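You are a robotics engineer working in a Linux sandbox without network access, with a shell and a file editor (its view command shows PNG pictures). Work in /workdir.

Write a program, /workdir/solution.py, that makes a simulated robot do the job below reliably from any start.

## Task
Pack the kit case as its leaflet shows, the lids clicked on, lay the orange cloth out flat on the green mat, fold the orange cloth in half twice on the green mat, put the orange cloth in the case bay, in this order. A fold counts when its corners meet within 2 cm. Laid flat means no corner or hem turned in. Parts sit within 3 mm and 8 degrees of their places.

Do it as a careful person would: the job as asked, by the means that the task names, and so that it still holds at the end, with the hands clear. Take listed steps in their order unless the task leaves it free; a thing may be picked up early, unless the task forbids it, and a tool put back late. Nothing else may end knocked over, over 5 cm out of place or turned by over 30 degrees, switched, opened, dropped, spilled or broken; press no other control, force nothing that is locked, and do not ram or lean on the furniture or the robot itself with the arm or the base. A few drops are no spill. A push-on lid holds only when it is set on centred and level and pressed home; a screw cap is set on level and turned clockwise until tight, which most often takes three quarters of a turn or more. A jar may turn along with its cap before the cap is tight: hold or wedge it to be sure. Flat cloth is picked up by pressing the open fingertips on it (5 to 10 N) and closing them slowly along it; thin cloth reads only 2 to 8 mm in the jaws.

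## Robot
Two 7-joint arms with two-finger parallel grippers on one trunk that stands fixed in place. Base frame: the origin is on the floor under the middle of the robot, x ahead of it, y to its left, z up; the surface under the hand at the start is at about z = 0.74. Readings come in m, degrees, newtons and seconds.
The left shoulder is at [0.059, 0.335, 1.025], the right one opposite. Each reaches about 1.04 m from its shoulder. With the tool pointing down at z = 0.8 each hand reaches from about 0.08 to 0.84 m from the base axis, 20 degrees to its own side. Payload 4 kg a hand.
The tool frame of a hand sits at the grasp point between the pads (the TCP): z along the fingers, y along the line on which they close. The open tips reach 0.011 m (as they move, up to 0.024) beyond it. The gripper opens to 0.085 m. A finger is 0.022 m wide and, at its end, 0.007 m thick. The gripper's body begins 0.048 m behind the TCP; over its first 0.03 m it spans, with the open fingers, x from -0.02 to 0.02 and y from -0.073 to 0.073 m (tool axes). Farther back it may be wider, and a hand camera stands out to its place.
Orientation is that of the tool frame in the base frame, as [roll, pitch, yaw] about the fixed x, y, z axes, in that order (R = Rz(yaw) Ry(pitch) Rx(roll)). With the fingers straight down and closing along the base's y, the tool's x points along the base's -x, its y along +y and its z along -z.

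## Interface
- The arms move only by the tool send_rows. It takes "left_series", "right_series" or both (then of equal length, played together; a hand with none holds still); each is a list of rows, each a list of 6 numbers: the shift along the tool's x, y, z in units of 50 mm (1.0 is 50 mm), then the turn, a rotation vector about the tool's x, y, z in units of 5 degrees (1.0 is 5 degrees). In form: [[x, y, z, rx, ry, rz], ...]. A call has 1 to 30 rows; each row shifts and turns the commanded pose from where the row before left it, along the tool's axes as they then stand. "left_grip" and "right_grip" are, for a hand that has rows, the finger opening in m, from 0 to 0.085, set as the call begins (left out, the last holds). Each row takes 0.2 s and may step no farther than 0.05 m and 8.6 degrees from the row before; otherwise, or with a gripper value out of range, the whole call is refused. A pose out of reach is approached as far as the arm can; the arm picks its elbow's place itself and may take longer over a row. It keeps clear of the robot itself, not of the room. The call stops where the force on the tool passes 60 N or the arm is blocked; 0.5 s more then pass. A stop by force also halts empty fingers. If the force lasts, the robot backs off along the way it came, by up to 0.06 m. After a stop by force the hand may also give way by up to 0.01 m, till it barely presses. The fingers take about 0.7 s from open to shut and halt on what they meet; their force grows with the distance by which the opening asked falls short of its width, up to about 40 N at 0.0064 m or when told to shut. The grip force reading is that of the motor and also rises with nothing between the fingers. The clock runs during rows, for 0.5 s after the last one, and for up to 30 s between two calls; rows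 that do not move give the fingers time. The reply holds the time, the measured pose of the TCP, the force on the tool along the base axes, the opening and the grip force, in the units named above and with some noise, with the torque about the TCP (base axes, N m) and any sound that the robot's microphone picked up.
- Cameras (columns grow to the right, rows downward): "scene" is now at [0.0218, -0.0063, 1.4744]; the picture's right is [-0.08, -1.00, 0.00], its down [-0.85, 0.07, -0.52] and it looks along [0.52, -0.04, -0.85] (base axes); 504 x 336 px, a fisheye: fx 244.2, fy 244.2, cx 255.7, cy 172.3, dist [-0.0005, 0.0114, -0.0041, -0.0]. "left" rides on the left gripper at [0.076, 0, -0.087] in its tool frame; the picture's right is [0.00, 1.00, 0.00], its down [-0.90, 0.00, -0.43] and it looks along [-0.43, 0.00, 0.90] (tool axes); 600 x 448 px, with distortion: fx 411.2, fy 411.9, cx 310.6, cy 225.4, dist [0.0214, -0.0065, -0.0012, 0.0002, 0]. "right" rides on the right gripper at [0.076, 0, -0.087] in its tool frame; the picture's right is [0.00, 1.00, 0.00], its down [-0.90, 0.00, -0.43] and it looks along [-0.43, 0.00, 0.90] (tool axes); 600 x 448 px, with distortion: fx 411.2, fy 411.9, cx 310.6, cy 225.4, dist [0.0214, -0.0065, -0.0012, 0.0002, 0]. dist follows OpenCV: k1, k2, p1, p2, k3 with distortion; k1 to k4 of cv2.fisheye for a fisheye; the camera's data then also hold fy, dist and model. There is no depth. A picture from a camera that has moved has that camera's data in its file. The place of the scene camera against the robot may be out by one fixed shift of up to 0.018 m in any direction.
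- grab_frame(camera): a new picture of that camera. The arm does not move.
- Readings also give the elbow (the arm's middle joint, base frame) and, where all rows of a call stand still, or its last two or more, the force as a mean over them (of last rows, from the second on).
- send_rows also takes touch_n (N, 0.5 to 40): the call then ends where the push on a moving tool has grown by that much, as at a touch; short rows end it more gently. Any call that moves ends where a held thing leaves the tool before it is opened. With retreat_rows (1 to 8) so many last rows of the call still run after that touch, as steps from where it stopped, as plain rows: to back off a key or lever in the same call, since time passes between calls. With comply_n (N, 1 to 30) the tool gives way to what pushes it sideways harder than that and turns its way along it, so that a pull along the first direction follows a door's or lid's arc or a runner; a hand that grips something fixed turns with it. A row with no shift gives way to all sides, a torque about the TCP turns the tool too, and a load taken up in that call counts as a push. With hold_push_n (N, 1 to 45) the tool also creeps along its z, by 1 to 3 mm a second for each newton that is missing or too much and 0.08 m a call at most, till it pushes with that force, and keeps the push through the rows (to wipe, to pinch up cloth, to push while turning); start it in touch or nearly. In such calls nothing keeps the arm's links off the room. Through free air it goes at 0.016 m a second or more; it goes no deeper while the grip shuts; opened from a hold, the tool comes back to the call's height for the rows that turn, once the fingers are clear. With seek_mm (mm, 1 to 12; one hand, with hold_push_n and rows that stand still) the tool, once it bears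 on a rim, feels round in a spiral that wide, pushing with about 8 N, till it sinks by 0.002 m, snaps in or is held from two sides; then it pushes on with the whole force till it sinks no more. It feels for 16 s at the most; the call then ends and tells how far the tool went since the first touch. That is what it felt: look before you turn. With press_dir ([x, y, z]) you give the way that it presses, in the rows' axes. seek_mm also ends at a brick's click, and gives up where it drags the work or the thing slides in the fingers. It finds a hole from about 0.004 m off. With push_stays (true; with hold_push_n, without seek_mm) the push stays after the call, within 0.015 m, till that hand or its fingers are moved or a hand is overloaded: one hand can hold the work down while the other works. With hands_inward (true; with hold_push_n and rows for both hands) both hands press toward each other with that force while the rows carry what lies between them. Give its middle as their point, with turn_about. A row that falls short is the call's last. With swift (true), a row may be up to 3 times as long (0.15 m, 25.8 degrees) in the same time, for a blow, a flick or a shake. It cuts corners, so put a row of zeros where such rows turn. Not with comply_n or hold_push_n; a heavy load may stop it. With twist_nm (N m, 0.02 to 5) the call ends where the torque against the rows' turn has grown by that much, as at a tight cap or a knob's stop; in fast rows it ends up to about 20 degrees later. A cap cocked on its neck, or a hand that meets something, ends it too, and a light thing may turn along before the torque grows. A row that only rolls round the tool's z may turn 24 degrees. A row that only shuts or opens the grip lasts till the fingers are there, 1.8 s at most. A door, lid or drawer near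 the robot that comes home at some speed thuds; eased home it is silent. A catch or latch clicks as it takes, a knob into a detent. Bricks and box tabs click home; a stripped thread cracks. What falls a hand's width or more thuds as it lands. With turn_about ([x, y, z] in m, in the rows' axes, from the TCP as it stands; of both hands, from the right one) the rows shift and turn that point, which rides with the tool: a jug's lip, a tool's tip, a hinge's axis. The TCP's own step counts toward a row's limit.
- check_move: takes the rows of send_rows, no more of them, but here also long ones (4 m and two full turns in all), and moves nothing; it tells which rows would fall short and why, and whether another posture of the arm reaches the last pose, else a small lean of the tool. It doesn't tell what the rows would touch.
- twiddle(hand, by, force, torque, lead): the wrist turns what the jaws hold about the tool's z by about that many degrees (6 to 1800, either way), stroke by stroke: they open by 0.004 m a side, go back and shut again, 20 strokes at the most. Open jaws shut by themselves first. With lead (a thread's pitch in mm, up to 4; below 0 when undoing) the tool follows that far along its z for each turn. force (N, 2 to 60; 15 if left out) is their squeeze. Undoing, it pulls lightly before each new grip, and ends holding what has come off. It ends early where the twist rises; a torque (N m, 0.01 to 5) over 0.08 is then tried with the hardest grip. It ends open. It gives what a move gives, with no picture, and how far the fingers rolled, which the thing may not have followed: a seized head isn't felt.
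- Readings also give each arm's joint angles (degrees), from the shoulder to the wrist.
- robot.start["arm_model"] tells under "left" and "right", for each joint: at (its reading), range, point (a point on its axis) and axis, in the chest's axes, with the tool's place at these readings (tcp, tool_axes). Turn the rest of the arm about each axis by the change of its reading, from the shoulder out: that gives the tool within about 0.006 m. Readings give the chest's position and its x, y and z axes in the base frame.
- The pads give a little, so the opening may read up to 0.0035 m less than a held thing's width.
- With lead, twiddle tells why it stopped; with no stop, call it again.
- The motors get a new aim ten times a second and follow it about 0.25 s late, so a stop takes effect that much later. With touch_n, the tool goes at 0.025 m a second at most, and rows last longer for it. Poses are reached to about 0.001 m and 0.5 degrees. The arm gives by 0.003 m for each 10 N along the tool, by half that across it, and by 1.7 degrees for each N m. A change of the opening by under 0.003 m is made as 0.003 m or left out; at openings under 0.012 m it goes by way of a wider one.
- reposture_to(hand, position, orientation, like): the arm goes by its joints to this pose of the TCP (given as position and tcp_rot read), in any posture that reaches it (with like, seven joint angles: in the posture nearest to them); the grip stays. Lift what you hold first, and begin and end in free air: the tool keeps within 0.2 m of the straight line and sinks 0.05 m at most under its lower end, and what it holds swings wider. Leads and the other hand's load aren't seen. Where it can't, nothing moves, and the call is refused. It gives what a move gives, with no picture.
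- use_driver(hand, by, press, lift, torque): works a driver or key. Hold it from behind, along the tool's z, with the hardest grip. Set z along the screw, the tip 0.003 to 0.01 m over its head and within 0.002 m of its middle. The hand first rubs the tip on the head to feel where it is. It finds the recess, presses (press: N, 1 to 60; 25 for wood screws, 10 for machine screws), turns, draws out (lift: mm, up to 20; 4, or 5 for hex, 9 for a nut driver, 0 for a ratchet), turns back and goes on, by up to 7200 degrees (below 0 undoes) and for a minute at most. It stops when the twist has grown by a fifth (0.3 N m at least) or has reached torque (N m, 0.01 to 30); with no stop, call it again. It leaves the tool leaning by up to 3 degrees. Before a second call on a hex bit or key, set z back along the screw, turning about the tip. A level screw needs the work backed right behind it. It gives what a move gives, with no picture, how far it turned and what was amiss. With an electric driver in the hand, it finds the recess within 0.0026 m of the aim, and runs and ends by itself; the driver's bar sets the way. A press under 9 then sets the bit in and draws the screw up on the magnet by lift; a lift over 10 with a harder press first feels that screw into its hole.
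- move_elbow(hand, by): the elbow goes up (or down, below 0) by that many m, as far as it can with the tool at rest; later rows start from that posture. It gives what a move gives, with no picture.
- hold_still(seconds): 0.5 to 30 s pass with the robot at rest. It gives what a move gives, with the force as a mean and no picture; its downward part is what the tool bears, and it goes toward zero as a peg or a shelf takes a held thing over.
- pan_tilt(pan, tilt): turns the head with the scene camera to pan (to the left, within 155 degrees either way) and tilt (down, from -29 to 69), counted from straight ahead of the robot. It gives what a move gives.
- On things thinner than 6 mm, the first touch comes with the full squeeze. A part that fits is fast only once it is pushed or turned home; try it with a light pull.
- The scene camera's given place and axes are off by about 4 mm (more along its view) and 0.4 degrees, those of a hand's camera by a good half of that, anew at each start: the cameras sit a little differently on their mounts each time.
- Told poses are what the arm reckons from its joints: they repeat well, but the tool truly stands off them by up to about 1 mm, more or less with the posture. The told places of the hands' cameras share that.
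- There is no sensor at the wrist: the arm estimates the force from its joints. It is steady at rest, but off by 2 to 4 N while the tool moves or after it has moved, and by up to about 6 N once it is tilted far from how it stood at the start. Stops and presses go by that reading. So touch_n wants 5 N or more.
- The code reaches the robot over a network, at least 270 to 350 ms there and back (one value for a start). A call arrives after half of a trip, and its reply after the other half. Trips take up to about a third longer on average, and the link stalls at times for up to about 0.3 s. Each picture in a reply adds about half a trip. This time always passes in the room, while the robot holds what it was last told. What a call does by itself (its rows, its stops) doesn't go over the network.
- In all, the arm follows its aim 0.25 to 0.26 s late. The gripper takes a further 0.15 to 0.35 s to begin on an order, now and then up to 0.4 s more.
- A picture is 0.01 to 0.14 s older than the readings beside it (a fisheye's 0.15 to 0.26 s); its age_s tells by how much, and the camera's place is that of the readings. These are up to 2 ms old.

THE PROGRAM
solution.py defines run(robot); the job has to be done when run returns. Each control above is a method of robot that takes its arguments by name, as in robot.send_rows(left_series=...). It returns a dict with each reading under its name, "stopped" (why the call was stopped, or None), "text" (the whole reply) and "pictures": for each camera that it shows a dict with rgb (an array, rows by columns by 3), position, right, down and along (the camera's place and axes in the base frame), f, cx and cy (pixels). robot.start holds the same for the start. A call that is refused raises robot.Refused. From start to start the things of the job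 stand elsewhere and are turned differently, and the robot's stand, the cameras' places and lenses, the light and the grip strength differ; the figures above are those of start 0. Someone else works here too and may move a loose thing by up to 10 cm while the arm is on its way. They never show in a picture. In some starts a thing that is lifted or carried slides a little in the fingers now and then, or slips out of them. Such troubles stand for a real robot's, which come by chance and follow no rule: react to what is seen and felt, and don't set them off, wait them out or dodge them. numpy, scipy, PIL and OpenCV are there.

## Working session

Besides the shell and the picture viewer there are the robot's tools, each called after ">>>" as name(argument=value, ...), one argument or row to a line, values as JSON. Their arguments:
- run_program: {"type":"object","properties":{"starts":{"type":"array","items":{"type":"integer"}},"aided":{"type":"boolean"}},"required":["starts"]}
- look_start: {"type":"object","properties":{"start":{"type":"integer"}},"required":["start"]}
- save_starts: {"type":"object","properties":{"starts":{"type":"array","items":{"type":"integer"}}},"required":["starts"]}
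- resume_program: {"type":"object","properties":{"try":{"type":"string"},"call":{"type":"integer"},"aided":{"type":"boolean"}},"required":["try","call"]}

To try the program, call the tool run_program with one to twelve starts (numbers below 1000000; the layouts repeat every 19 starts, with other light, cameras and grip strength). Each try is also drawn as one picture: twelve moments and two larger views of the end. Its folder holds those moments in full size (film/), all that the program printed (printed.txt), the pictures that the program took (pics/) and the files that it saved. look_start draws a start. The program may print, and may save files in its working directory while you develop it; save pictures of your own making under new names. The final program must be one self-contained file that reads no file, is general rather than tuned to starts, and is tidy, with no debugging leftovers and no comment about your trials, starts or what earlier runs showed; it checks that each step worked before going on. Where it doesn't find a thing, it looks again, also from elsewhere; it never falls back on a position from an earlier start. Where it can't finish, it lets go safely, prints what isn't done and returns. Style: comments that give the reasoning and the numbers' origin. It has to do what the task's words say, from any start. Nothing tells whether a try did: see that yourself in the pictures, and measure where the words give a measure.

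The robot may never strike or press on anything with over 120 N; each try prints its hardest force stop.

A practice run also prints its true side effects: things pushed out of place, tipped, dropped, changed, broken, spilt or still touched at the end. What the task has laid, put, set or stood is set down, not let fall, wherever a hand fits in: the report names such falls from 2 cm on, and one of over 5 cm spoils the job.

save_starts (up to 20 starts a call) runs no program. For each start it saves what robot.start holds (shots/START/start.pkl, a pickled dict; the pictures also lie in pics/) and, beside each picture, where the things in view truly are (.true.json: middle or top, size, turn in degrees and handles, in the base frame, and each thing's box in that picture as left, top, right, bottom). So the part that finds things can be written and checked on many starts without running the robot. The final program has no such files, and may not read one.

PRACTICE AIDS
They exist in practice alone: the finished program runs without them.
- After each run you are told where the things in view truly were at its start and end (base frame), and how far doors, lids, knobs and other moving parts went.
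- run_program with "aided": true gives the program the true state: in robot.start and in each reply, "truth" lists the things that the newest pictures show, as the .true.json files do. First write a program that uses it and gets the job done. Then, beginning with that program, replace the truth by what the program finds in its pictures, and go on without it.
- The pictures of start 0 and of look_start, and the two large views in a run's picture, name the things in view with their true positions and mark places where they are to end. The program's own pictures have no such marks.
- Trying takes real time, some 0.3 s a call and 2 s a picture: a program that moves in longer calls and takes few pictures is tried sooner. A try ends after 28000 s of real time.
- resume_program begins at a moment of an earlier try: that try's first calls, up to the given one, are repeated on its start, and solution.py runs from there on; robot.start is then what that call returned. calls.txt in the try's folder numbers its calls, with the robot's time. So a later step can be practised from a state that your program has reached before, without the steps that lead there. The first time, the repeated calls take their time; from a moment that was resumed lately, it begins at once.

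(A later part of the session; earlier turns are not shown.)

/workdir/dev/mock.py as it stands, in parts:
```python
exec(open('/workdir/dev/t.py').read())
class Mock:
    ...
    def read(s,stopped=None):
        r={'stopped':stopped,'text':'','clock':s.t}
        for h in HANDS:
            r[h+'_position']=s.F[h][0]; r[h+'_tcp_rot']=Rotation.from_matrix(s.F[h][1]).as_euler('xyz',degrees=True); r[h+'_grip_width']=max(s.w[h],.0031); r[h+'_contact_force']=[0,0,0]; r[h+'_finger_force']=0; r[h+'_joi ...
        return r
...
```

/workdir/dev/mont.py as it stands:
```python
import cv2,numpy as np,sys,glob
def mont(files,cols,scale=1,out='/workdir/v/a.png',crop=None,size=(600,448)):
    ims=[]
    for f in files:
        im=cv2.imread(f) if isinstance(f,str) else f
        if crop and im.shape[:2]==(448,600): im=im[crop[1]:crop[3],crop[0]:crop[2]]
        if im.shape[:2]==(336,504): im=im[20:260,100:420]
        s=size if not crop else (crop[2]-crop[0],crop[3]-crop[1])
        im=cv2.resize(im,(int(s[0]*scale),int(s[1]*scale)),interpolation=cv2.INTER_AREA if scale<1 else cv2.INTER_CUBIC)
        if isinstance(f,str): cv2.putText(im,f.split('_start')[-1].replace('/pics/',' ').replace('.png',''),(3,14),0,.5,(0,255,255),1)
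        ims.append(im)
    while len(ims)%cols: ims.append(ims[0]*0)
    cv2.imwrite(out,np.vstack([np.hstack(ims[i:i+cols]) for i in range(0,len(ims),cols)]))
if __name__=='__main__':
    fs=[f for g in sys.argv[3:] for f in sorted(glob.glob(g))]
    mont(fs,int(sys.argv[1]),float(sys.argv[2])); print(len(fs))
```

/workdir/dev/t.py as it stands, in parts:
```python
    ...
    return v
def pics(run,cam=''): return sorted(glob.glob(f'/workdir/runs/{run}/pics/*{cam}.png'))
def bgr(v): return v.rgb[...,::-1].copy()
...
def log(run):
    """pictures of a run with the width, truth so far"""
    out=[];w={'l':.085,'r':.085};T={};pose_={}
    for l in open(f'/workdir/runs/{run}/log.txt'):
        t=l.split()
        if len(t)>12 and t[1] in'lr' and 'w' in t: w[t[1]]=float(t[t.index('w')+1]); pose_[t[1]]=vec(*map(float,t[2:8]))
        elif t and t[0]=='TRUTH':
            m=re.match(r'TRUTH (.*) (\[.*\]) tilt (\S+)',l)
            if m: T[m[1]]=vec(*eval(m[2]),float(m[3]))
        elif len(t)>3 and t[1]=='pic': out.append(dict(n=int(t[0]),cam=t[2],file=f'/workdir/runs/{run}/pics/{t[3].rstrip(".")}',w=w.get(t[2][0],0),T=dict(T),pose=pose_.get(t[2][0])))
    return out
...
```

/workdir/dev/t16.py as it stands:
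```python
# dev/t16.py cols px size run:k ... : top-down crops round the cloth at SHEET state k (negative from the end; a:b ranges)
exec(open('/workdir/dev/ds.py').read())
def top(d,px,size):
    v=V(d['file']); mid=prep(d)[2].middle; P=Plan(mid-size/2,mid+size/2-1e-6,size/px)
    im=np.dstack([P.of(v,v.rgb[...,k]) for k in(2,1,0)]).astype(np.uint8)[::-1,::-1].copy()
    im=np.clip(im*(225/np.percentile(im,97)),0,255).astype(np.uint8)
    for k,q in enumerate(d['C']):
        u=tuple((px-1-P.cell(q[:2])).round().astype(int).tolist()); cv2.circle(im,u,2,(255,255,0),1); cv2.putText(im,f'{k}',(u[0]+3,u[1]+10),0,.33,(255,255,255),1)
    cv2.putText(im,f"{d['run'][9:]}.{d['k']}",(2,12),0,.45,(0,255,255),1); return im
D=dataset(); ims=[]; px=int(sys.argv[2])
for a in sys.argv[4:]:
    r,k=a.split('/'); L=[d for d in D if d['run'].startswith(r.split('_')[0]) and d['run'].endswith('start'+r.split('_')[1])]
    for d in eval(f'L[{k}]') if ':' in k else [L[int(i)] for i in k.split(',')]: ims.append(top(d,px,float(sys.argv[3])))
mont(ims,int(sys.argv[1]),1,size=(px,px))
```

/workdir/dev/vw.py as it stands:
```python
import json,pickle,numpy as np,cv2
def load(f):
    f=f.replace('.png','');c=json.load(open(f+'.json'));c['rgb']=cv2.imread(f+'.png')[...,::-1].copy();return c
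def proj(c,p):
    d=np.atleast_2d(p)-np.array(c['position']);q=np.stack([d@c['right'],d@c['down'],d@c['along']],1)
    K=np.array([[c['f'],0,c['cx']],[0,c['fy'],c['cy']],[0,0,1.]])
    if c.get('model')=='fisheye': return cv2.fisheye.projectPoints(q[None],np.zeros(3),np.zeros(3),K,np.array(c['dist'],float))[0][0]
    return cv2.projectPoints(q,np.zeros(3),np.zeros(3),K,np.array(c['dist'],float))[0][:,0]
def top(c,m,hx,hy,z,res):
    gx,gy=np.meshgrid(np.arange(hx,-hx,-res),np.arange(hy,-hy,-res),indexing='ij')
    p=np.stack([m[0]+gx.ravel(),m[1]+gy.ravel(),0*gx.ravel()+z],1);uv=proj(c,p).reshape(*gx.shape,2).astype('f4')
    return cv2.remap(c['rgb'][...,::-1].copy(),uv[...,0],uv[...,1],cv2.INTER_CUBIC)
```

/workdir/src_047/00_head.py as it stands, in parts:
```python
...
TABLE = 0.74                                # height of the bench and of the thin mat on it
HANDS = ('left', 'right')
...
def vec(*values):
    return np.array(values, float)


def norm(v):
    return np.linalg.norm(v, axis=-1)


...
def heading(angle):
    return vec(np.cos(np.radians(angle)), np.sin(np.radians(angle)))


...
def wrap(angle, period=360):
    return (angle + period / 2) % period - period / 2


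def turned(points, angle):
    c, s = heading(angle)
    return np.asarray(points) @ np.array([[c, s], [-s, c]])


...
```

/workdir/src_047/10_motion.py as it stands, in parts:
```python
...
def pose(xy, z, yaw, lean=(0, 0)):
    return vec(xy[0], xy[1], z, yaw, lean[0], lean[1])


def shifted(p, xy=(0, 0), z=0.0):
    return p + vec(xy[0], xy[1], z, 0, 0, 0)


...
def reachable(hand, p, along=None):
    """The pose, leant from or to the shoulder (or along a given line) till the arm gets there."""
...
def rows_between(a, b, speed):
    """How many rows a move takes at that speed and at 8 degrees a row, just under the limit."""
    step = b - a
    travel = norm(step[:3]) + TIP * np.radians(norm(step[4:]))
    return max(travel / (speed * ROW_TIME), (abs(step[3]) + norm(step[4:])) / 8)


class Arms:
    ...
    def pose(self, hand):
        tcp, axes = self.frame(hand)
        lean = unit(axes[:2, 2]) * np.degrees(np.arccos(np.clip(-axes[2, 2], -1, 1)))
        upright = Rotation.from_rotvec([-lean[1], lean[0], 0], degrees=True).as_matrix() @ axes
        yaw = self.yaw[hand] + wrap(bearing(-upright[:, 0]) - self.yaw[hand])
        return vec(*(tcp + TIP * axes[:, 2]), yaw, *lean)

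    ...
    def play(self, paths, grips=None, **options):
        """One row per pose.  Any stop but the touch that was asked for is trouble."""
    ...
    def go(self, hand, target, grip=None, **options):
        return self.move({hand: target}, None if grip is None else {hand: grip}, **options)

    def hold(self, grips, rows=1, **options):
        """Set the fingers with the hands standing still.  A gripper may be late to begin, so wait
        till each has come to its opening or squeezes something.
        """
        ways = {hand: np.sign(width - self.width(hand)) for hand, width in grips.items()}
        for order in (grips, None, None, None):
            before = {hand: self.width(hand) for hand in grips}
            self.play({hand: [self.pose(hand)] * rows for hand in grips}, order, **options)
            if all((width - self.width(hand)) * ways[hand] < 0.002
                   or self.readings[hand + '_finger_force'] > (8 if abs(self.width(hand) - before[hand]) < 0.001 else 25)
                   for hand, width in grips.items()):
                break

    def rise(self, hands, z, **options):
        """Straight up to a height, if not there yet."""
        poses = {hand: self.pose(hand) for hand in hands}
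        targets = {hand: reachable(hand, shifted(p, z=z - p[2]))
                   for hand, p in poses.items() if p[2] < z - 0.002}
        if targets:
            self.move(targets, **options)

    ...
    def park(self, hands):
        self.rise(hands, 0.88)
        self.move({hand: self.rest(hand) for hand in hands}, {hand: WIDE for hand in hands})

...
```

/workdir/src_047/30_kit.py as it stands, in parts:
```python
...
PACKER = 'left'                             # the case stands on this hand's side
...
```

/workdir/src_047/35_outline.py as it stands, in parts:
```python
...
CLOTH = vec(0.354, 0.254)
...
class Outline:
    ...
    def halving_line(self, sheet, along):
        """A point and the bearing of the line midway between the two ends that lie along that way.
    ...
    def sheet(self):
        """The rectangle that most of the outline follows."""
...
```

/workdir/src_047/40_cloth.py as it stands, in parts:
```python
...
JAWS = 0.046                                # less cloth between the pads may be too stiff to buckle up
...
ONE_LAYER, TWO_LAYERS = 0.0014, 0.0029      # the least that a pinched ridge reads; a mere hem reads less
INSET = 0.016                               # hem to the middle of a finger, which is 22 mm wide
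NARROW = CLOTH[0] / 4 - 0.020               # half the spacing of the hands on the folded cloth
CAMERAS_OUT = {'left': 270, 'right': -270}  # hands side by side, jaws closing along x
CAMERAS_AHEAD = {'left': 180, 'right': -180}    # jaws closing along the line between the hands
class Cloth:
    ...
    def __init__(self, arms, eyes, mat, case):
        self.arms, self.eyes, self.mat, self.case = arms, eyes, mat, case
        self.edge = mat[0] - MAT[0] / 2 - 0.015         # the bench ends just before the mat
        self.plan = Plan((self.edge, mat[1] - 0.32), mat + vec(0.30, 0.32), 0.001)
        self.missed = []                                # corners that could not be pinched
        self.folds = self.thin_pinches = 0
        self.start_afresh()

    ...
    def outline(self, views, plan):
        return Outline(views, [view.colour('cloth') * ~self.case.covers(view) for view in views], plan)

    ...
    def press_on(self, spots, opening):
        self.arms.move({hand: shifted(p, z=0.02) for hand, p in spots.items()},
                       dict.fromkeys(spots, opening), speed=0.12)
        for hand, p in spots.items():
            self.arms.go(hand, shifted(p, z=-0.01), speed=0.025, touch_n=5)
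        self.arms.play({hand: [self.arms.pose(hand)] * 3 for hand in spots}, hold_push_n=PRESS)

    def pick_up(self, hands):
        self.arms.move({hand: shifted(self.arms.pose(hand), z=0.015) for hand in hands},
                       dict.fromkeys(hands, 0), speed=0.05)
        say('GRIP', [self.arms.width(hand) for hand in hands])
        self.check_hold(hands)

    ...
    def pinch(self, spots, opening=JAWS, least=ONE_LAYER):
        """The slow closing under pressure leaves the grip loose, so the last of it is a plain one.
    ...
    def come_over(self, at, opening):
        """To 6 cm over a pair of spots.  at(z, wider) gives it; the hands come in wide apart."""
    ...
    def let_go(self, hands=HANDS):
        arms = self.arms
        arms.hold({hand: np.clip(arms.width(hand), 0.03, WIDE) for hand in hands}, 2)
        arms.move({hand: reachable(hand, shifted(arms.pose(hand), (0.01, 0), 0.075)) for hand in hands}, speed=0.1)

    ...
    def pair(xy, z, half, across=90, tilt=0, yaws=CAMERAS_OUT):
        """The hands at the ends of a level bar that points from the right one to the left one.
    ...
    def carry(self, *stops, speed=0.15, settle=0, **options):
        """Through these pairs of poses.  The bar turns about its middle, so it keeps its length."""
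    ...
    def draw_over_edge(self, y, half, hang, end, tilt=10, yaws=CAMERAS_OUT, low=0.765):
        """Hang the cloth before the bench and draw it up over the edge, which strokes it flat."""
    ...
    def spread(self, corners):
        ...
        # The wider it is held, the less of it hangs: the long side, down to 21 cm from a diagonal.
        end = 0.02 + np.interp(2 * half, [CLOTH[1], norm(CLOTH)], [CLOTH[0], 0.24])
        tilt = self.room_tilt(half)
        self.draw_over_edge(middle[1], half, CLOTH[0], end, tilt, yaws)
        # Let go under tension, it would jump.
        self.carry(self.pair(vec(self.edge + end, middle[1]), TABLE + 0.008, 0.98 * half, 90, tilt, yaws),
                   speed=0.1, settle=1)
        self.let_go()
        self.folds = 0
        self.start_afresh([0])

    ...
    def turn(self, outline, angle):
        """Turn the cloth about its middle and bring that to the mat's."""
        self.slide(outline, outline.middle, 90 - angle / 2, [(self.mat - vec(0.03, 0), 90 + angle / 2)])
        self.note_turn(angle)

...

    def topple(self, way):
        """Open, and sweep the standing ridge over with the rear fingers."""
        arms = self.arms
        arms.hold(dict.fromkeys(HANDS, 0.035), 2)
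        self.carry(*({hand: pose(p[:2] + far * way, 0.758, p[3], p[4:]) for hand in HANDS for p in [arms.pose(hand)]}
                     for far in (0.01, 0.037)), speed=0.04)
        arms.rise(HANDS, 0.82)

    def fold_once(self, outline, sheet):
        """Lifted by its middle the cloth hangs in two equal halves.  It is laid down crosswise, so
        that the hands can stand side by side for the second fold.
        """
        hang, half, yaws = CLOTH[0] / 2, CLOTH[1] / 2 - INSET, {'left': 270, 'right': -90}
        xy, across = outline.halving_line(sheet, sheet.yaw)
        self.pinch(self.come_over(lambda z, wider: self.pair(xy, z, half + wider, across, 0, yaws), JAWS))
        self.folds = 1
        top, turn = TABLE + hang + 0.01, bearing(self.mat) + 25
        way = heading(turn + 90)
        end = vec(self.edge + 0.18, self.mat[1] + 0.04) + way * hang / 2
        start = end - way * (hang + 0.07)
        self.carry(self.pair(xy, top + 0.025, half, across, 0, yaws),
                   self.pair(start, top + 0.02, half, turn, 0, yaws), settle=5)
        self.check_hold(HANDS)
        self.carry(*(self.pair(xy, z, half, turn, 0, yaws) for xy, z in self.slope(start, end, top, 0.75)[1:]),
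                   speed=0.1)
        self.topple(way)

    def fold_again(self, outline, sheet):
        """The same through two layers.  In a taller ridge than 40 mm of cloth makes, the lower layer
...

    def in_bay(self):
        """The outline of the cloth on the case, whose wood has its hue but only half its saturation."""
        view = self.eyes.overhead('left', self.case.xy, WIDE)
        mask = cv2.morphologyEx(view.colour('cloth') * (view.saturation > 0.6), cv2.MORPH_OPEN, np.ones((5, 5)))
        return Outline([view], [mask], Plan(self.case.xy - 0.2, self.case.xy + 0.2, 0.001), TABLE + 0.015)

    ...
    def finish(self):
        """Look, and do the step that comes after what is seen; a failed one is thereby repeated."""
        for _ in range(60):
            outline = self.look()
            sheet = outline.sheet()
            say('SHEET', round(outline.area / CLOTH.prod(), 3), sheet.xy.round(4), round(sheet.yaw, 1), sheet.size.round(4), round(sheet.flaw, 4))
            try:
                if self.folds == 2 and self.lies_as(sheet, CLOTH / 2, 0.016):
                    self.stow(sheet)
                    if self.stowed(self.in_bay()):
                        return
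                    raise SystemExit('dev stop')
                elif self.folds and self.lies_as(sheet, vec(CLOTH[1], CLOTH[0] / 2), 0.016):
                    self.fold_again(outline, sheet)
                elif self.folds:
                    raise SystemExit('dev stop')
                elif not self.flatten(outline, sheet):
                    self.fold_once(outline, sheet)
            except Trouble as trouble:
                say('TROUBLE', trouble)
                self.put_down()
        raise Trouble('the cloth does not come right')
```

```bash
cd /workdir; cat > dev/off.py <<'E'
# dev/off.py RUNPREFIX.. : true corners of folded states in the frame of the seen rectangle (mm; from its corner at the hems)
exec(open('/workdir/dev/t.py').read())
for run in sorted(os.listdir('/workdir/runs')):
    if not any(run.startswith(a) for a in sys.argv[1:]): continue
    C=None;n=0
    for l in open(f'/workdir/runs/{run}/log.txt'):
        w=l.split()
        if not w: continue
        if w[0].isdigit(): n=int(w[0])
        if len(w)>3 and w[1]=='pic' and '[[' in l: C=np.array(eval(l[l.index('[['):l.index(']]')+2]))
        if w[0] in('SHEET','BAY') and C is not None:
            v=list(map(float,re.findall(r'-?\d+\.?\d*(?:e-?\d+)?',l)))
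            if w[0]=='BAY':
                o=np.argsort(-C[:,2]); print(run,n,'BAY size',(vec(*v[:2])*1e3).round(),'flaw',round(v[2]*1e3),*[f'{i}:({(C[i,0]-C[:,0].min())*1e3:.0f},{(C[i,1]-C[:,1].min())*1e3:.0f},z{(C[i,2]-.746)*1e3:.0f})' for i in o]); continue
            a,xy,yaw,size,flaw=v[0],vec(*v[1:3]),v[3],vec(*v[4:6]),v[6]
            if max(norm(C[0]-C[3]),norm(C[1]-C[2]))>.15 and a>.35 or not(.2<a<.3 and norm(C[0]-C[1])<.15 or .44<a<.58 and norm(C[0]-C[1])>.2) or norm(C[0]-C[3])>.15: continue
            L=turned(C[:,:2]-xy,-yaw); ins=(size/2-abs(L))*1e3
            print(run,n,'F2' if a<.35 else 'F1','size',(size*1e3).round(),'flaw',round(flaw*1e3),*[f'{i}:({ins[i,0]:.0f},{ins[i,1]:.0f},z{(C[i,2]-.74)*1e3:.0f})' for i in(0,3,1,2)])
E
python dev/off.py 042 045 047 | grep -v 'F2.*z[3-9][0-9]'
```

```text
042_start57 292 F1 size [258. 176.] flaw 4 0:(2,2,z2) 3:(4,0,z1) 1:(1,-1,z2) 2:(-2,7,z1)
042_start57 309 F2 size [182. 131.] flaw 6 0:(-2,24,z2) 3:(2,13,z1) 1:(6,1,z4) 2:(4,-1,z3)Traceback (most recent call last):
  File "/workdir/dev/off.py", line 14, in <module>
    o=np.argsort(-C[:,2]); print(run,n,'BAY size',(vec(*v[:2])*1e3).round(),'flaw',round(v[2]*1e3),*[f'{i}:({(C[i,0]-C[:,0].min())*1e3:.0f},{(C[i,1]-C[:,1].min())*1e3:.0f},z{(C[i,2]-.746)*1e3:.0f})' for i in o]); continue
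                                                                                         ~^^^
IndexError: list index out of range
```

```bash
cd /workdir; python dev/t16.py 4 330 0.44 047_81/5,6 047_85/6,7 047_87/6,7 047_78/9,10 047_86/10,11 047_91/5,6
```

```text
(no output)
```

View /workdir/v/a.png

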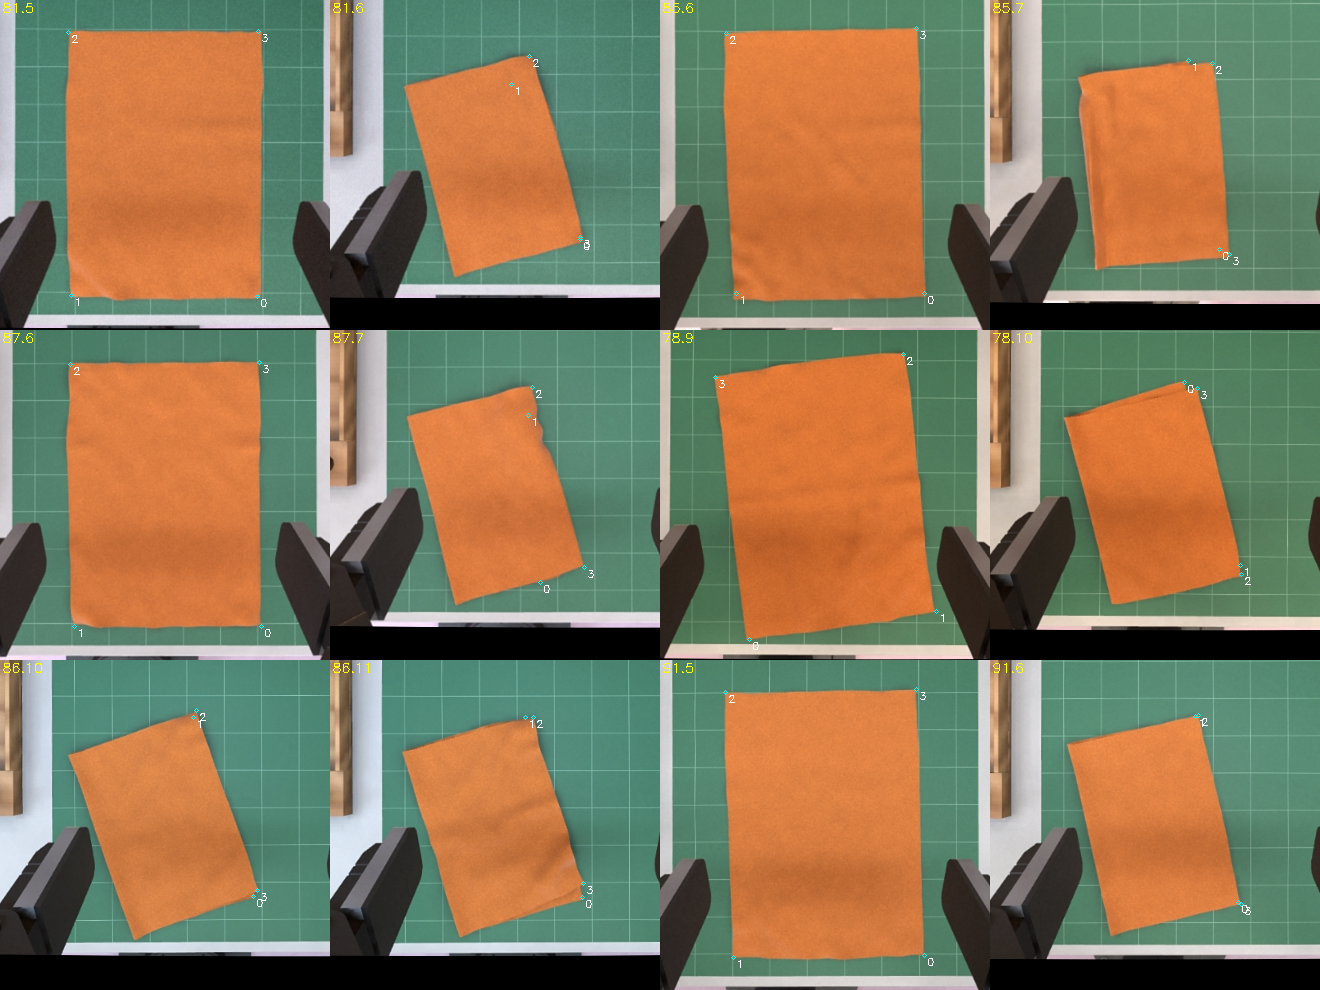

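```bash
cd /workdir; sed -i "s/            if w\[0\]=='BAY':/            if w[0]=='BAY':\n                v+=[0,0,0]/" dev/off.py; python dev/off.py 042 045 047 | grep -v 'F2.*z[3-9][0-9]'; sed -n '/^282 /,/^301 /p' runs/047_start85/log.txt | cut -c1-150 | tail -22
```

```text
042_start57 292 F1 size [258. 176.] flaw 4 0:(2,2,z2) 3:(4,0,z1) 1:(1,-1,z2) 2:(-2,7,z1)
042_start57 309 F2 size [182. 131.] flaw 6 0:(-2,24,z2) 3:(2,13,z1) 1:(6,1,z4) 2:(4,-1,z3)
042_start57 332 BAY size [0. 0.] flaw 0 1:(1,3,z7) 2:(0,1,z6) 3:(6,0,z4) 0:(6,0,z3)
042_start58 300 F1 size [259. 179.] flaw 4 0:(4,-0,z2) 3:(3,4,z1) 1:(2,-1,z2) 2:(2,6,z1)
042_start58 317 F2 size [181. 129.] flaw 6 0:(-2,18,z1) 3:(5,6,z1) 1:(5,1,z4) 2:(4,2,z3)
042_start58 340 BAY size [0. 0.] flaw 0 1:(6,1,z6) 2:(0,1,z4) 3:(3,0,z3) 0:(7,1,z1)
042_start60 156 F2 size [165. 133.] flaw 35 0:(20,-3,z1) 3:(-5,3,z1) 1:(37,-6,z1) 2:(35,10,z3)
042_start60 362 F1 size [262. 180.] flaw 5 0:(-2,4,z1) 3:(7,-0,z3) 1:(5,3,z1) 2:(-2,-0,z2)
042_start60 379 F2 size [180. 131.] flaw 4 0:(3,4,z1) 3:(-2,26,z1) 1:(1,5,z2) 2:(-0,1,z3)
042_start60 402 BAY size [0. 0.] flaw 0 2:(8,0,z3) 0:(0,10,z1) 1:(11,1,z1) 3:(18,10,z1)
042_start61 156 F2 size [173. 139.] flaw 29 0:(43,-11,z1) 3:(-2,53,z1) 1:(11,20,z1) 2:(22,34,z3)
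042_start61 478 F1 size [263. 179.] flaw 15 0:(-1,2,z1) 3:(15,4,z1) 1:(11,6,z1) 2:(-8,26,z1)
042_start61 497 F2 size [179. 133.] flaw 20 0:(3,-3,z1) 3:(9,16,z3) 1:(-8,58,z17) 2:(10,21,z2)
042_start62 345 F1 size [263. 189.] flaw 14 0:(-3,0,z1) 3:(13,23,z1) 1:(12,-2,z1) 2:(-7,42,z1)
042_start63 156 F2 size [147. 131.] flaw 37 0:(45,-2,z1) 3:(-3,-1,z1) 1:(9,-4,z2) 2:(41,6,z6)
042_start63 344 F1 size [258. 176.] flaw 5 0:(-2,9,z1) 3:(1,0,z1) 1:(3,6,z1) 2:(-0,2,z2)
042_start63 363 F2 size [181. 124.] flaw 13 0:(7,5,z2) 3:(5,-1,z2) 1:(2,13,z2) 2:(-1,23,z1)
042_start63 386 BAY size [0. 0.] flaw 0 3:(0,0,z3) 0:(2,1,z2) 1:(0,11,z2) 2:(2,4,z1)
042_start65 156 F2 size [163. 152.] flaw 32 0:(42,-14,z2) 3:(-6,47,z11) 1:(15,44,z1) 2:(16,42,z7)
042_start65 281 F1 size [258. 179.] flaw 4 0:(1,12,z7) 3:(2,1,z2) 1:(4,5,z1) 2:(2,2,z2)
042_start65 298 F2 size [182. 128.] flaw 6 0:(7,1,z6) 3:(4,4,z6) 1:(-1,18,z2) 2:(-4,23,z1)
042_start65 321 BAY size [0. 0.] flaw 0 3:(0,11,z6) 0:(5,10,z5) 1:(24,0,z3) 2:(24,0,z1)
042_start67 205 F2 size [183. 112.] flaw 26 0:(70,30,z13) 3:(-17,51,z1) 1:(82,-1,z5) 2:(27,43,z1)
042_start67 396 F1 size [260. 172.] flaw 16 0:(-1,39,z1) 3:(4,13,z13) 1:(10,3,z2) 2:(2,-1,z2)
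042_start68 453 F1 size [258. 173.] flaw 11 0:(-1,2,z7) 3:(6,-2,z1) 1:(11,13,z15) 2:(-4,11,z6)
042_start68 473 F2 size [176. 132.] flaw 9 0:(-6,17,z1) 3:(1,9,z5) 1:(14,16,z16) 2:(17,-1,z13)
042_start68 496 BAY size [0. 0.] flaw 0 3:(0,154,z66) 2:(20,179,z53) 1:(36,16,z14) 0:(23,0,z3)
042_start69 176 F2 size [162. 125.] flaw 34 0:(32,-4,z7) 3:(7,-7,z2) 1:(28,-7,z2) 2:(65,-0,z1)
042_start69 288 F1 size [260. 178.] flaw 6 0:(1,-0,z2) 3:(4,5,z1) 1:(4,1,z2) 2:(-2,10,z1)
042_start71 321 F1 size [260. 180.] flaw 7 0:(-3,7,z1) 3:(4,5,z12) 1:(5,5,z1) 2:(1,1,z4)
042_start71 340 F2 size [190. 130.] flaw 13 0:(25,7,z1) 3:(21,17,z1) 1:(4,7,z1) 2:(0,2,z3)
042_start73 176 F2 size [149. 139.] flaw 37 0:(22,35,z2) 3:(-2,6,z1) 1:(-7,28,z1) 2:(40,61,z11)
042_start73 274 F1 size [258. 177.] flaw 6 0:(-1,0,z3) 3:(3,6,z1) 1:(3,3,z2) 2:(-1,5,z1)
042_start73 296 F2 size [184. 137.] flaw 17 0:(-5,15,z5) 3:(4,13,z1) 1:(10,17,z1) 2:(29,-16,z2)
045_start57 2 F1 size [259. 179.] flaw 4 0:(1,3,z2) 3:(3,1,z1) 1:(3,-0,z2) 2:(1,7,z1)
045_start57 32 F2 size [178. 135.] flaw 5 0:(4,11,z1) 3:(6,4,z3) 1:(-2,17,z5) 2:(3,1,z5)
045_start57 55 BAY size [0. 0.] flaw 0 2:(0,4,z7) 1:(19,0,z5) 3:(2,0,z5) 0:(3,1,z3)
047_start78 353 F1 size [266. 180.] flaw 11 0:(-3,15,z1) 3:(10,0,z2) 1:(13,4,z1) 2:(2,6,z8)
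047_start81 257 F1 size [259. 177.] flaw 6 0:(1,3,z7) 3:(4,2,z12) 1:(34,38,z1) 2:(3,6,z1)
047_start81 271 F1 size [254. 175.] flaw 7 0:(4,2,z7) 3:(5,1,z12) 1:(32,39,z1) 2:(8,3,z10)
047_start81 322 BAY size [174. 126.] flaw 9 0:(0,19,z19) 3:(10,11,z19) 1:(0,15,z15) 2:(16,0,z1)
047_start82 163 F2 size [148. 131.] flaw 38 0:(45,-2,z1) 3:(-2,0,z1) 1:(8,-4,z2) 2:(40,6,z6)
047_start82 266 F1 size [258. 178.] flaw 3 0:(-1,10,z5) 3:(1,1,z2) 1:(4,4,z1) 2:(1,1,z3)
047_start82 288 F2 size [178. 130.] flaw 4 0:(3,-1,z6) 3:(1,1,z6) 1:(4,2,z1) 2:(-2,19,z1)
047_start82 312 BAY size [172. 130.] flaw 7 0:(0,11,z6) 3:(14,3,z6) 1:(1,12,z1) 2:(18,0,z1)
047_start83 159 F2 size [167. 156.] flaw 54 0:(21,21,z1) 3:(15,26,z2) 1:(13,-10,z1) 2:(11,-26,z2)
047_start83 340 F1 size [258. 178.] flaw 9 0:(0,2,z2) 3:(3,4,z1) 1:(9,4,z1) 2:(-1,8,z2)
047_start83 354 F1 size [254. 176.] flaw 5 0:(-1,4,z2) 3:(0,4,z1) 1:(9,3,z2) 2:(0,5,z2)
047_start83 369 F1 size [256. 176.] flaw 4 0:(1,3,z2) 3:(-0,5,z1) 1:(10,2,z2) 2:(0,4,z2)
047_start83 391 F2 size [176. 129.] flaw 3 0:(-2,15,z1) 3:(4,4,z3) 1:(5,8,z7) 2:(2,1,z5)
047_start83 418 BAY size [170. 121.] flaw 6 1:(2,8,z7) 2:(0,2,z6) 3:(1,1,z4) 0:(1,0,z1)
047_start84 156 F2 size [162. 153.] flaw 32 0:(42,-15,z2) 3:(-7,46,z11) 1:(16,45,z1) 2:(17,43,z7)
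047_start84 361 F1 size [260. 178.] flaw 5 0:(4,5,z1) 3:(2,2,z3) 1:(-0,5,z5) 2:(5,4,z6)
047_start84 376 F1 size [259. 176.] flaw 6 0:(7,0,z2) 3:(5,3,z3) 1:(-0,3,z4) 2:(8,4,z6)
047_start84 391 F1 size [260. 175.] flaw 6 0:(8,0,z2) 3:(5,3,z3) 1:(-2,4,z6) 2:(16,-2,z5)
047_start85 176 F2 size [172. 152.] flaw 48 0:(17,24,z1) 3:(44,-22,z2) 1:(27,-11,z2) 2:(-11,5,z1)
047_start85 301 F1 size [259. 179.] flaw 5 0:(8,13,z1) 3:(0,1,z1) 1:(-3,34,z1) 2:(2,2,z1)
047_start85 315 F1 size [258. 184.] flaw 8 0:(5,18,z1) 3:(-0,2,z1) 1:(-3,33,z1) 2:(9,-1,z1)
047_start85 330 F1 size [260. 184.] flaw 15 0:(7,18,z1) 3:(0,2,z1) 1:(-1,32,z1) 2:(14,-1,z1)
047_start86 320 F1 size [257. 178.] flaw 4 0:(-2,8,z3) 3:(4,0,z2) 1:(7,7,z3) 2:(0,0,z2)
047_start86 335 F1 size [256. 177.] flaw 8 0:(-0,5,z3) 3:(17,-3,z1) 1:(5,8,z2) 2:(7,-3,z4)
047_start86 350 F1 size [255. 176.] flaw 9 0:(-0,3,z4) 3:(7,-0,z4) 1:(7,7,z2) 2:(9,-2,z3)
047_start86 372 F2 size [176. 129.] flaw 2 0:(1,-0,z7) 3:(2,5,z8) 1:(4,9,z1) 2:(-3,17,z1)
047_start86 396 BAY size [185. 154.] flaw 34 0:(4,129,z62) 1:(0,123,z47) 3:(33,20,z14) 2:(36,0,z1)
047_start87 281 F1 size [258. 174.] flaw 8 0:(1,60,z1) 3:(5,-2,z1) 1:(37,17,z3) 2:(3,3,z2)
047_start87 296 F1 size [255. 175.] flaw 8 0:(-0,61,z1) 3:(7,-1,z1) 1:(37,25,z3) 2:(4,4,z3)
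047_start89 174 F2 size [156. 135.] flaw 41 0:(41,-3,z22) 3:(-2,9,z1) 1:(-7,49,z1) 2:(-2,47,z3)
047_start91 290 F1 size [259. 178.] flaw 3 0:(5,3,z1) 3:(2,-0,z2) 1:(0,5,z1) 2:(-1,0,z3)
047_start91 311 F2 size [177. 128.] flaw 3 0:(0,2,z2) 3:(0,3,z4) 1:(4,2,z1) 2:(-2,14,z1)
047_start91 335 BAY size [172. 122.] flaw 3 3:(5,24,z9) 0:(0,0,z3) 1:(0,4,z2) 2:(3,1,z1)
047_start93 157 F2 size [197. 124.] flaw 27 0:(27,8,z2) 3:(67,-27,z2) 1:(17,-10,z2) 2:(-4,1,z1)
047_start93 175 F2 size [209. 120.] flaw 30 0:(28,7,z1) 3:(77,-32,z2) 1:(19,-11,z2) 2:(0,4,z2)
047_start93 398 F1 size [260. 180.] flaw 7 0:(4,6,z6) 3:(4,6,z1) 1:(3,3,z5) 2:(-1,11,z1)
047_start93 419 F2 size [177. 130.] flaw 4 0:(6,2,z7) 3:(3,-1,z2) 1:(-3,23,z1) 2:(3,6,z1)
047_start93 446 BAY size [174. 125.] flaw 7 0:(13,4,z9) 3:(0,8,z7) 2:(0,9,z5) 1:(15,0,z1)
291 l 0.5076 -0.0993 0.7418 270 0 -0 F -1.0 2.1 8.2 w 0.0028 13.5 q 50 58 15 65 -16 57 -123 t 610.1 1185  
291 r 0.5116 -0.3189 0.7417 -89 0 -0 F 0.9 -1.2 8.3 w 0.0024 26.1 q -12 43 -20 104 25 35 67 t 610.1 1185  
292 l 0.5064 -0.0978 0.7506 270 -0 -0 F -0.2 1.5 0.9 w 0.0028 13.5 q 51 57 16 65 -16 58 -124 t 611.5 1190  
292 r 0.5093 -0.3192 0.7525 -89 0 -0 F -0.2 -0.4 -0.7 w 0.0024 26.7 q -12 42 -21 104 24 37 67 t 611.5 1190  
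GRIP [0.0028, 0.0024]
293 l 0.5882 -0.2887 0.9488 195 16 -19 F -0.9 1.9 0.7 w 0.0028 13.1 q 51 58 6 31 -6 65 -62 t 616.4 1210  
293 r 0.3754 -0.3461 0.9480 -165 -0 0 F 0.0 -0.6 0.2 w 0.0024 26.4 q -18 7 -17 113 2 59 15 t 616.4 1210  
294 l 0.5887 -0.3267 0.9486 183 19 -24 F 0.2 3.0 1.7 w 0.0028 13.2 q 52 58 4 32 -4 58 -53 t 618.7 1218  
294 r 0.3683 -0.3397 0.9471 -177 0 0 F -0.3 0.1 1.8 w 0.0024 26.6 q -17 6 -16 115 1 58 3 t 618.7 1218  
295 l 0.5777 -0.0963 0.7588 183 -0 -0 F 2.3 3.0 0.7 w 0.0028 13.3 q 40 64 3 47 -3 68 -40 t 623.8 1241  
295 r 0.3556 -0.1090 0.7577 -177 -0 -0 F -0.6 -1.2 0.6 w 0.0024 26.0 q 28 34 -11 120 15 26 -48 t 623.8 1241  
296 l 0.5767 -0.0811 0.7507 183 -0 -0 F 0.5 2.2 2.1 w 0.0028 13.1 q 39 63 3 51 -3 65 -39 t 624.9 1247  
296 r 0.3554 -0.0936 0.7504 -177 -0 -0 F -0.2 0.3 2.1 w 0.0024 26.5 q 29 36 -12 118 16 26 -52 t 624.9 1247  
297 l 0.5766 -0.0806 0.7502 183 -0 -0 F 0.3 2.7 1.4 w 0.0348 0.1 q 39 63 3 51 -3 65 -39 t 626.6 1253  
297 r 0.3542 -0.0933 0.7499 -177 -0 -0 F 0.1 -0.1 1.6 w 0.0356 0.1 q 29 36 -12 118 16 26 -52 t 626.6 1253  
298 l 0.5749 -0.0441 0.7580 183 -0 -0 F 1.0 1.6 1.2 w 0.0348 0.1 q 37 59 3 59 -3 61 -36 t 628.8 1260  
298 r 0.3533 -0.0565 0.7575 -177 -0 -0 F -0.3 -0.1 0.9 w 0.0356 0.0 q 33 37 -12 114 15 30 -54 t 628.8 1260  
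299 l 0.5751 -0.0440 0.8198 183 -0 -0 F 2.1 2.1 -1.3 w 0.0348 0.1 q 37 54 3 56 -3 69 -36 t 630.0 1263  
299 r 0.3530 -0.0563 0.8209 -177 0 -0 F -0.2 -1.2 -0.3 w 0.0356 0.0 q 31 29 -15 111 12 40 -51 t 630.0 1263  
300 l 0.3982 0.3993 1.0014 180 0 0 F 1.1 3.3 1.8 w 0.0852 0.1 q -2 6 10 103 -1 69 13 t 633.7 1266  
300 r 0.5130 -0.2160 1.0589 -180 25 -0 F -0.6 -0.2 1.1 w 0.0852 0.1 q 12 4 -8 101 11 51 -25 t 633.7 1266  
301 pic right 346_right [[0.358, -0.246, 0.741], [0.609, -0.204, 0.741], [0.606, -0.236, 0.741], [0.351, -0.259, 0.741]] 0.51 0.762
```

```bash
cd /workdir
python - <<'E'
import re
s=open('src/40_cloth.py').read()
a=s.index("    def fold_once(self"); b=s.index("    def in_bay(self")
new='''    def fold(self, outline, sheet):
        """Lifted by its middle the cloth hangs in two equal halves, and is laid down so.

        The half that comes to lie below goes the longer way round the bend at the fingertips, so
        it is given that much more.
        """
        step = FOLDS[self.folds]
        xy, across = outline.halving_line(sheet, sheet.yaw)
        xy = xy - step.allowance / 2 * heading(sheet.yaw)
        self.pinch(self.come_over(lambda z, wider: self.pair(xy, z, step.half + wider, across, step.tilt),
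                                  step.opening), step.opening, step.least)
        self.folds += 1
        self.carry(self.pair(xy, TABLE + step.hang + 0.03, step.half, across, step.tilt))
        end = vec(self.edge + step.hang + 0.07, self.mat[1] + step.aside)
        self.draw_over_edge(end[1], step.half, step.hang, end[0] - self.edge, step.tilt)
        self.carry(self.pair(end, 0.753, step.half, 90, step.tilt), speed=0.1, settle=1)
        self.topple(HANDS)

    # ---- stowing

    def take_folded(self, sheet, bite=0.034):
        """Take all four layers by the far edge, which is the fold.

        A pinch from both sides would lift the top layers only.  So the near finger pins the pile
        down and stays, while the far one ploughs under its edge: the hand follows the closing.
        """
        arms, across = self.arms, 90 + wrap(sheet.yaw - 90, 180)
        way, opening = heading(across - 90), bite + 0.006
        xy = sheet.xy + way * (sheet.size[1] / 2 - bite + opening / 2)
        spot = reachable(PACKER, pose(xy, TABLE, across + 180, -2 * way), heading(across))
        arms.go(PACKER, reachable(PACKER, shifted(spot, z=0.08)), opening)
        self.press_on({PACKER: spot}, opening)
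        for width in np.linspace(opening, 0, 6)[1:]:
            arms.play({PACKER: [shifted(arms.pose(PACKER), -way * opening / 10)]}, {PACKER: width})
        arms.hold({PACKER: 0}, 2)
        self.pick_up([PACKER])
        arms.go(PACKER, reachable(PACKER, pose(xy, 0.93, across + 180)), speed=0.12)

    def stow(self, sheet):
        """Draw the folded cloth in over the lids, as over the bench's edge before."""
        def at(x, z):
            return reachable(PACKER, pose(self.case.at(vec(x, 0)), z, 270 + self.case.yaw))

        self.arms.park(['right'])
        self.take_folded(sheet)
        self.arms.go(PACKER, at(-0.145, 0.93), speed=0.15)
        self.arms.trace(PACKER, [at(-0.14, 0.86), at(-0.10, 0.825), at(-0.04, 0.815)], 0.1)
        self.arms.trace(PACKER, [at(0.0, 0.79), at(0.035, 0.765), at(0.067, 0.757)], 0.06)
        self.let_go([PACKER])

'''
s=s[:a]+new+s[b:]
a=s.index("    def topple(self"); b=s.index("    def fold(self")
s=s[:a]+'''    def topple(self, hands):
        """Open, and sweep the standing ridge over with the rear fingers."""
        arms = self.arms
        arms.hold(dict.fromkeys(hands, 0.035), 2)
        poses = {hand: arms.pose(hand) for hand in hands}
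        arms.play({hand: [reachable(hand, shifted(p, (far, 0), 0.005)) for far in np.linspace(0.005, 0.037, 5)]
                   for hand, p in poses.items()})
        arms.rise(hands, 0.82)

'''+s[b:]
s=s.replace('''CAMERAS_OUT = {''','''Fold = namedtuple('Fold', 'hang half tilt opening least allowance aside')
FOLDS = [Fold(CLOTH[0] / 2, CLOTH[1] / 2 - INSET, 0, JAWS, ONE_LAYER, 0.004, 0.03),
         Fold(CLOTH[1] / 2, NARROW, 6, 0.060, TWO_LAYERS, 0.009, 0.07)]
CAMERAS_OUT = {''',1)
s=s.replace('''                    self.fold_again(outline, sheet)
''','''                    if abs(sheet.yaw) > 20:
                        self.turn(outline, -sheet.yaw % 180 if abs(sheet.yaw) > 70 else -sheet.yaw)
                    else:
                        self.fold(outline, sheet)
''').replace("self.fold_once(outline, sheet)","self.fold(outline, sheet)").replace("self.folds = self.thin_pinches = 0","self.folds = 0")
open('src/40_cloth.py','w').write(s)
s=open('src/10_motion.py').read()
s=s.replace('''    def hold(self, grips''','''    def trace(self, hand, stops, speed):
        """Through these poses without a halt."""
        path = [self.pose(hand)]
        for stop in stops:
            path += list(np.linspace(path[-1], stop, int(rows_between(path[-1], stop, speed)) + 2)[1:])
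        return self.play({hand: path[1:] + path[-1:]})

    def hold(self, grips''')
open('src/10_motion.py','w').write(s)
E
cat dev/pre.py dev/mock.py
```

```text
def setup(robot,mat,fix=None):
    arms=Arms(robot); eyes=Eyes(arms); arms.yaw={h:180.*SIDE[h] for h in HANDS}
    for h in HANDS: arms.yaw[h]=arms.pose(h)[3]
    if fix is not None: eyes.fix['right']=vec(*fix)
    return arms,eyes,Cloth(arms,eyes,vec(*mat),Case(vec(*mat)+(.06,.365),0))
def corners(eyes,tag='',cam='scene'):
    eyes.look(cam); C=vec(*TRUTH['orange cloth']['own_corners']); say('NOTE',tag,' '.join('%.0f,%.0f,%.0f'%tuple((p-(0,0,.74))*1000) for p in C)); return C
FIX20=[-0.00016589,0.00169048,0.00128623,-0.00177518,0.00647707,0.00168987]
exec(open('/workdir/dev/t.py').read())
class Mock:
    class Refused(Exception): pass
    def __init__(s,verbose=False):
        s.F={h:tool_frame(Arms.rest(h)) for h in HANDS}; s.w={h:.085 for h in HANDS}; s.t=0; s.n=0; s.start=s.read(); s.verbose=verbose; s.paths=[]; s.span=.35
    def read(s,stopped=None):
        r={'stopped':stopped,'text':'','clock':s.t}
        for h in HANDS:
            r[h+'_position']=s.F[h][0]; r[h+'_tcp_rot']=Rotation.from_matrix(s.F[h][1]).as_euler('xyz',degrees=True); r[h+'_grip_width']=max(s.w[h],.0031); r[h+'_contact_force']=[0,0,0]; r[h+'_finger_force']=0; r[h+'_joint angles']=[0]*7
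        return r
    def send_rows(s,**a):
        s.n+=1; stopped=None; N=max(len(a.get(h+'_series',[])) for h in HANDS); assert 1<=N<=30
        for h in HANDS:
            if h+'_grip' in a: s.w[h]=a[h+'_grip']; assert h+'_series' in a
        for k in range(N):
            for h in HANDS:
                if h+'_series' not in a: continue
                r=np.array(a[h+'_series'][k]); assert norm(r[:3])<=1 and norm(r[3:])*5<=8.6,(h,r)
                p,R=s.F[h]; s.F[h]=(p+R@r[:3]*.05,R@Rotation.from_rotvec(r[3:]*5,degrees=True).as_matrix())
                if 'touch_n' in a and (s.F[h][0]+TIP*s.F[h][1][:,2])[2]<.7415: stopped='as much as was asked'
            if 'touch_n' in a and len([h for h in HANDS if h+'_series' in a])==2 and norm(s.F['left'][0]-s.F['right'][0])>s.span: stopped='as much as was asked'; s.span=.2
            s.t+=.2; s.paths.append(dict(s.F))
            if stopped: break
        s.t+=.85
        return s.read(stopped)
def fake(mat,verbose=True):
    m=Mock(); arms=Arms(m); arms.yaw={h:180.*SIDE[h] for h in HANDS}; eyes=Eyes(arms); eyes.look=lambda c:None
    play=arms.play
    def p(paths,*a,**k):
        r=play(paths,*a,**k)
        if verbose and len(next(iter(paths.values())))>2: print(m.n,round(m.t),len(next(iter(paths.values()))),*[h[0]+' %.3f %.3f %.3f %.0f %.0f %.0f'%tuple(arms.pose(h))+' r%.0f'%yaw_room(h,arms.pose(h)) for h in paths],k or '')
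        return r
    arms.play=p
    return m,Cloth(arms,eyes,vec(*mat),Case(vec(*mat)+(.06,.365),0))
if __name__=='__main__':
    mat=vec(*eval(sys.argv[1])); m,c=fake(mat); e=c.edge
    cs={'left':Corner(mat+(.03,.06),-60,.9,0),'right':Corner(mat+(.1,-.06),110,.9,0)}
    class O:
        def corners(s): return list(cs.values())
    c.outline=lambda *a:O(); m.span=.23
    O.middle=mat-(.03,0); O.points=O.middle+rectangle(CLOTH); O.chord=lambda s,xy,w:(0.005,.09)
    c.spread(dict(cs)); print('turn'); c.turn(O(),-100); c.turn(O(),100); print('drape'); c.drape(O(),25)
    O.halving_line=lambda s,sheet,along:(sheet.xy,along+90)
    if len(sys.argv)>2:
        S=Sheet(vec(c.edge+.215,mat[1]+.01),1.,CLOTH,0); print('f1'); c.fold_once(O(),S)
        print('f2'); c.fold_again(O(),Sheet(vec(c.edge+.18,mat[1]+.05),bearing(mat)+25,vec(.253,.1755),0)); print('stow'); c.stow(Sheet(vec(c.edge+.15,mat[1]+.06),-89,CLOTH/2,0)); c.put_down()
```

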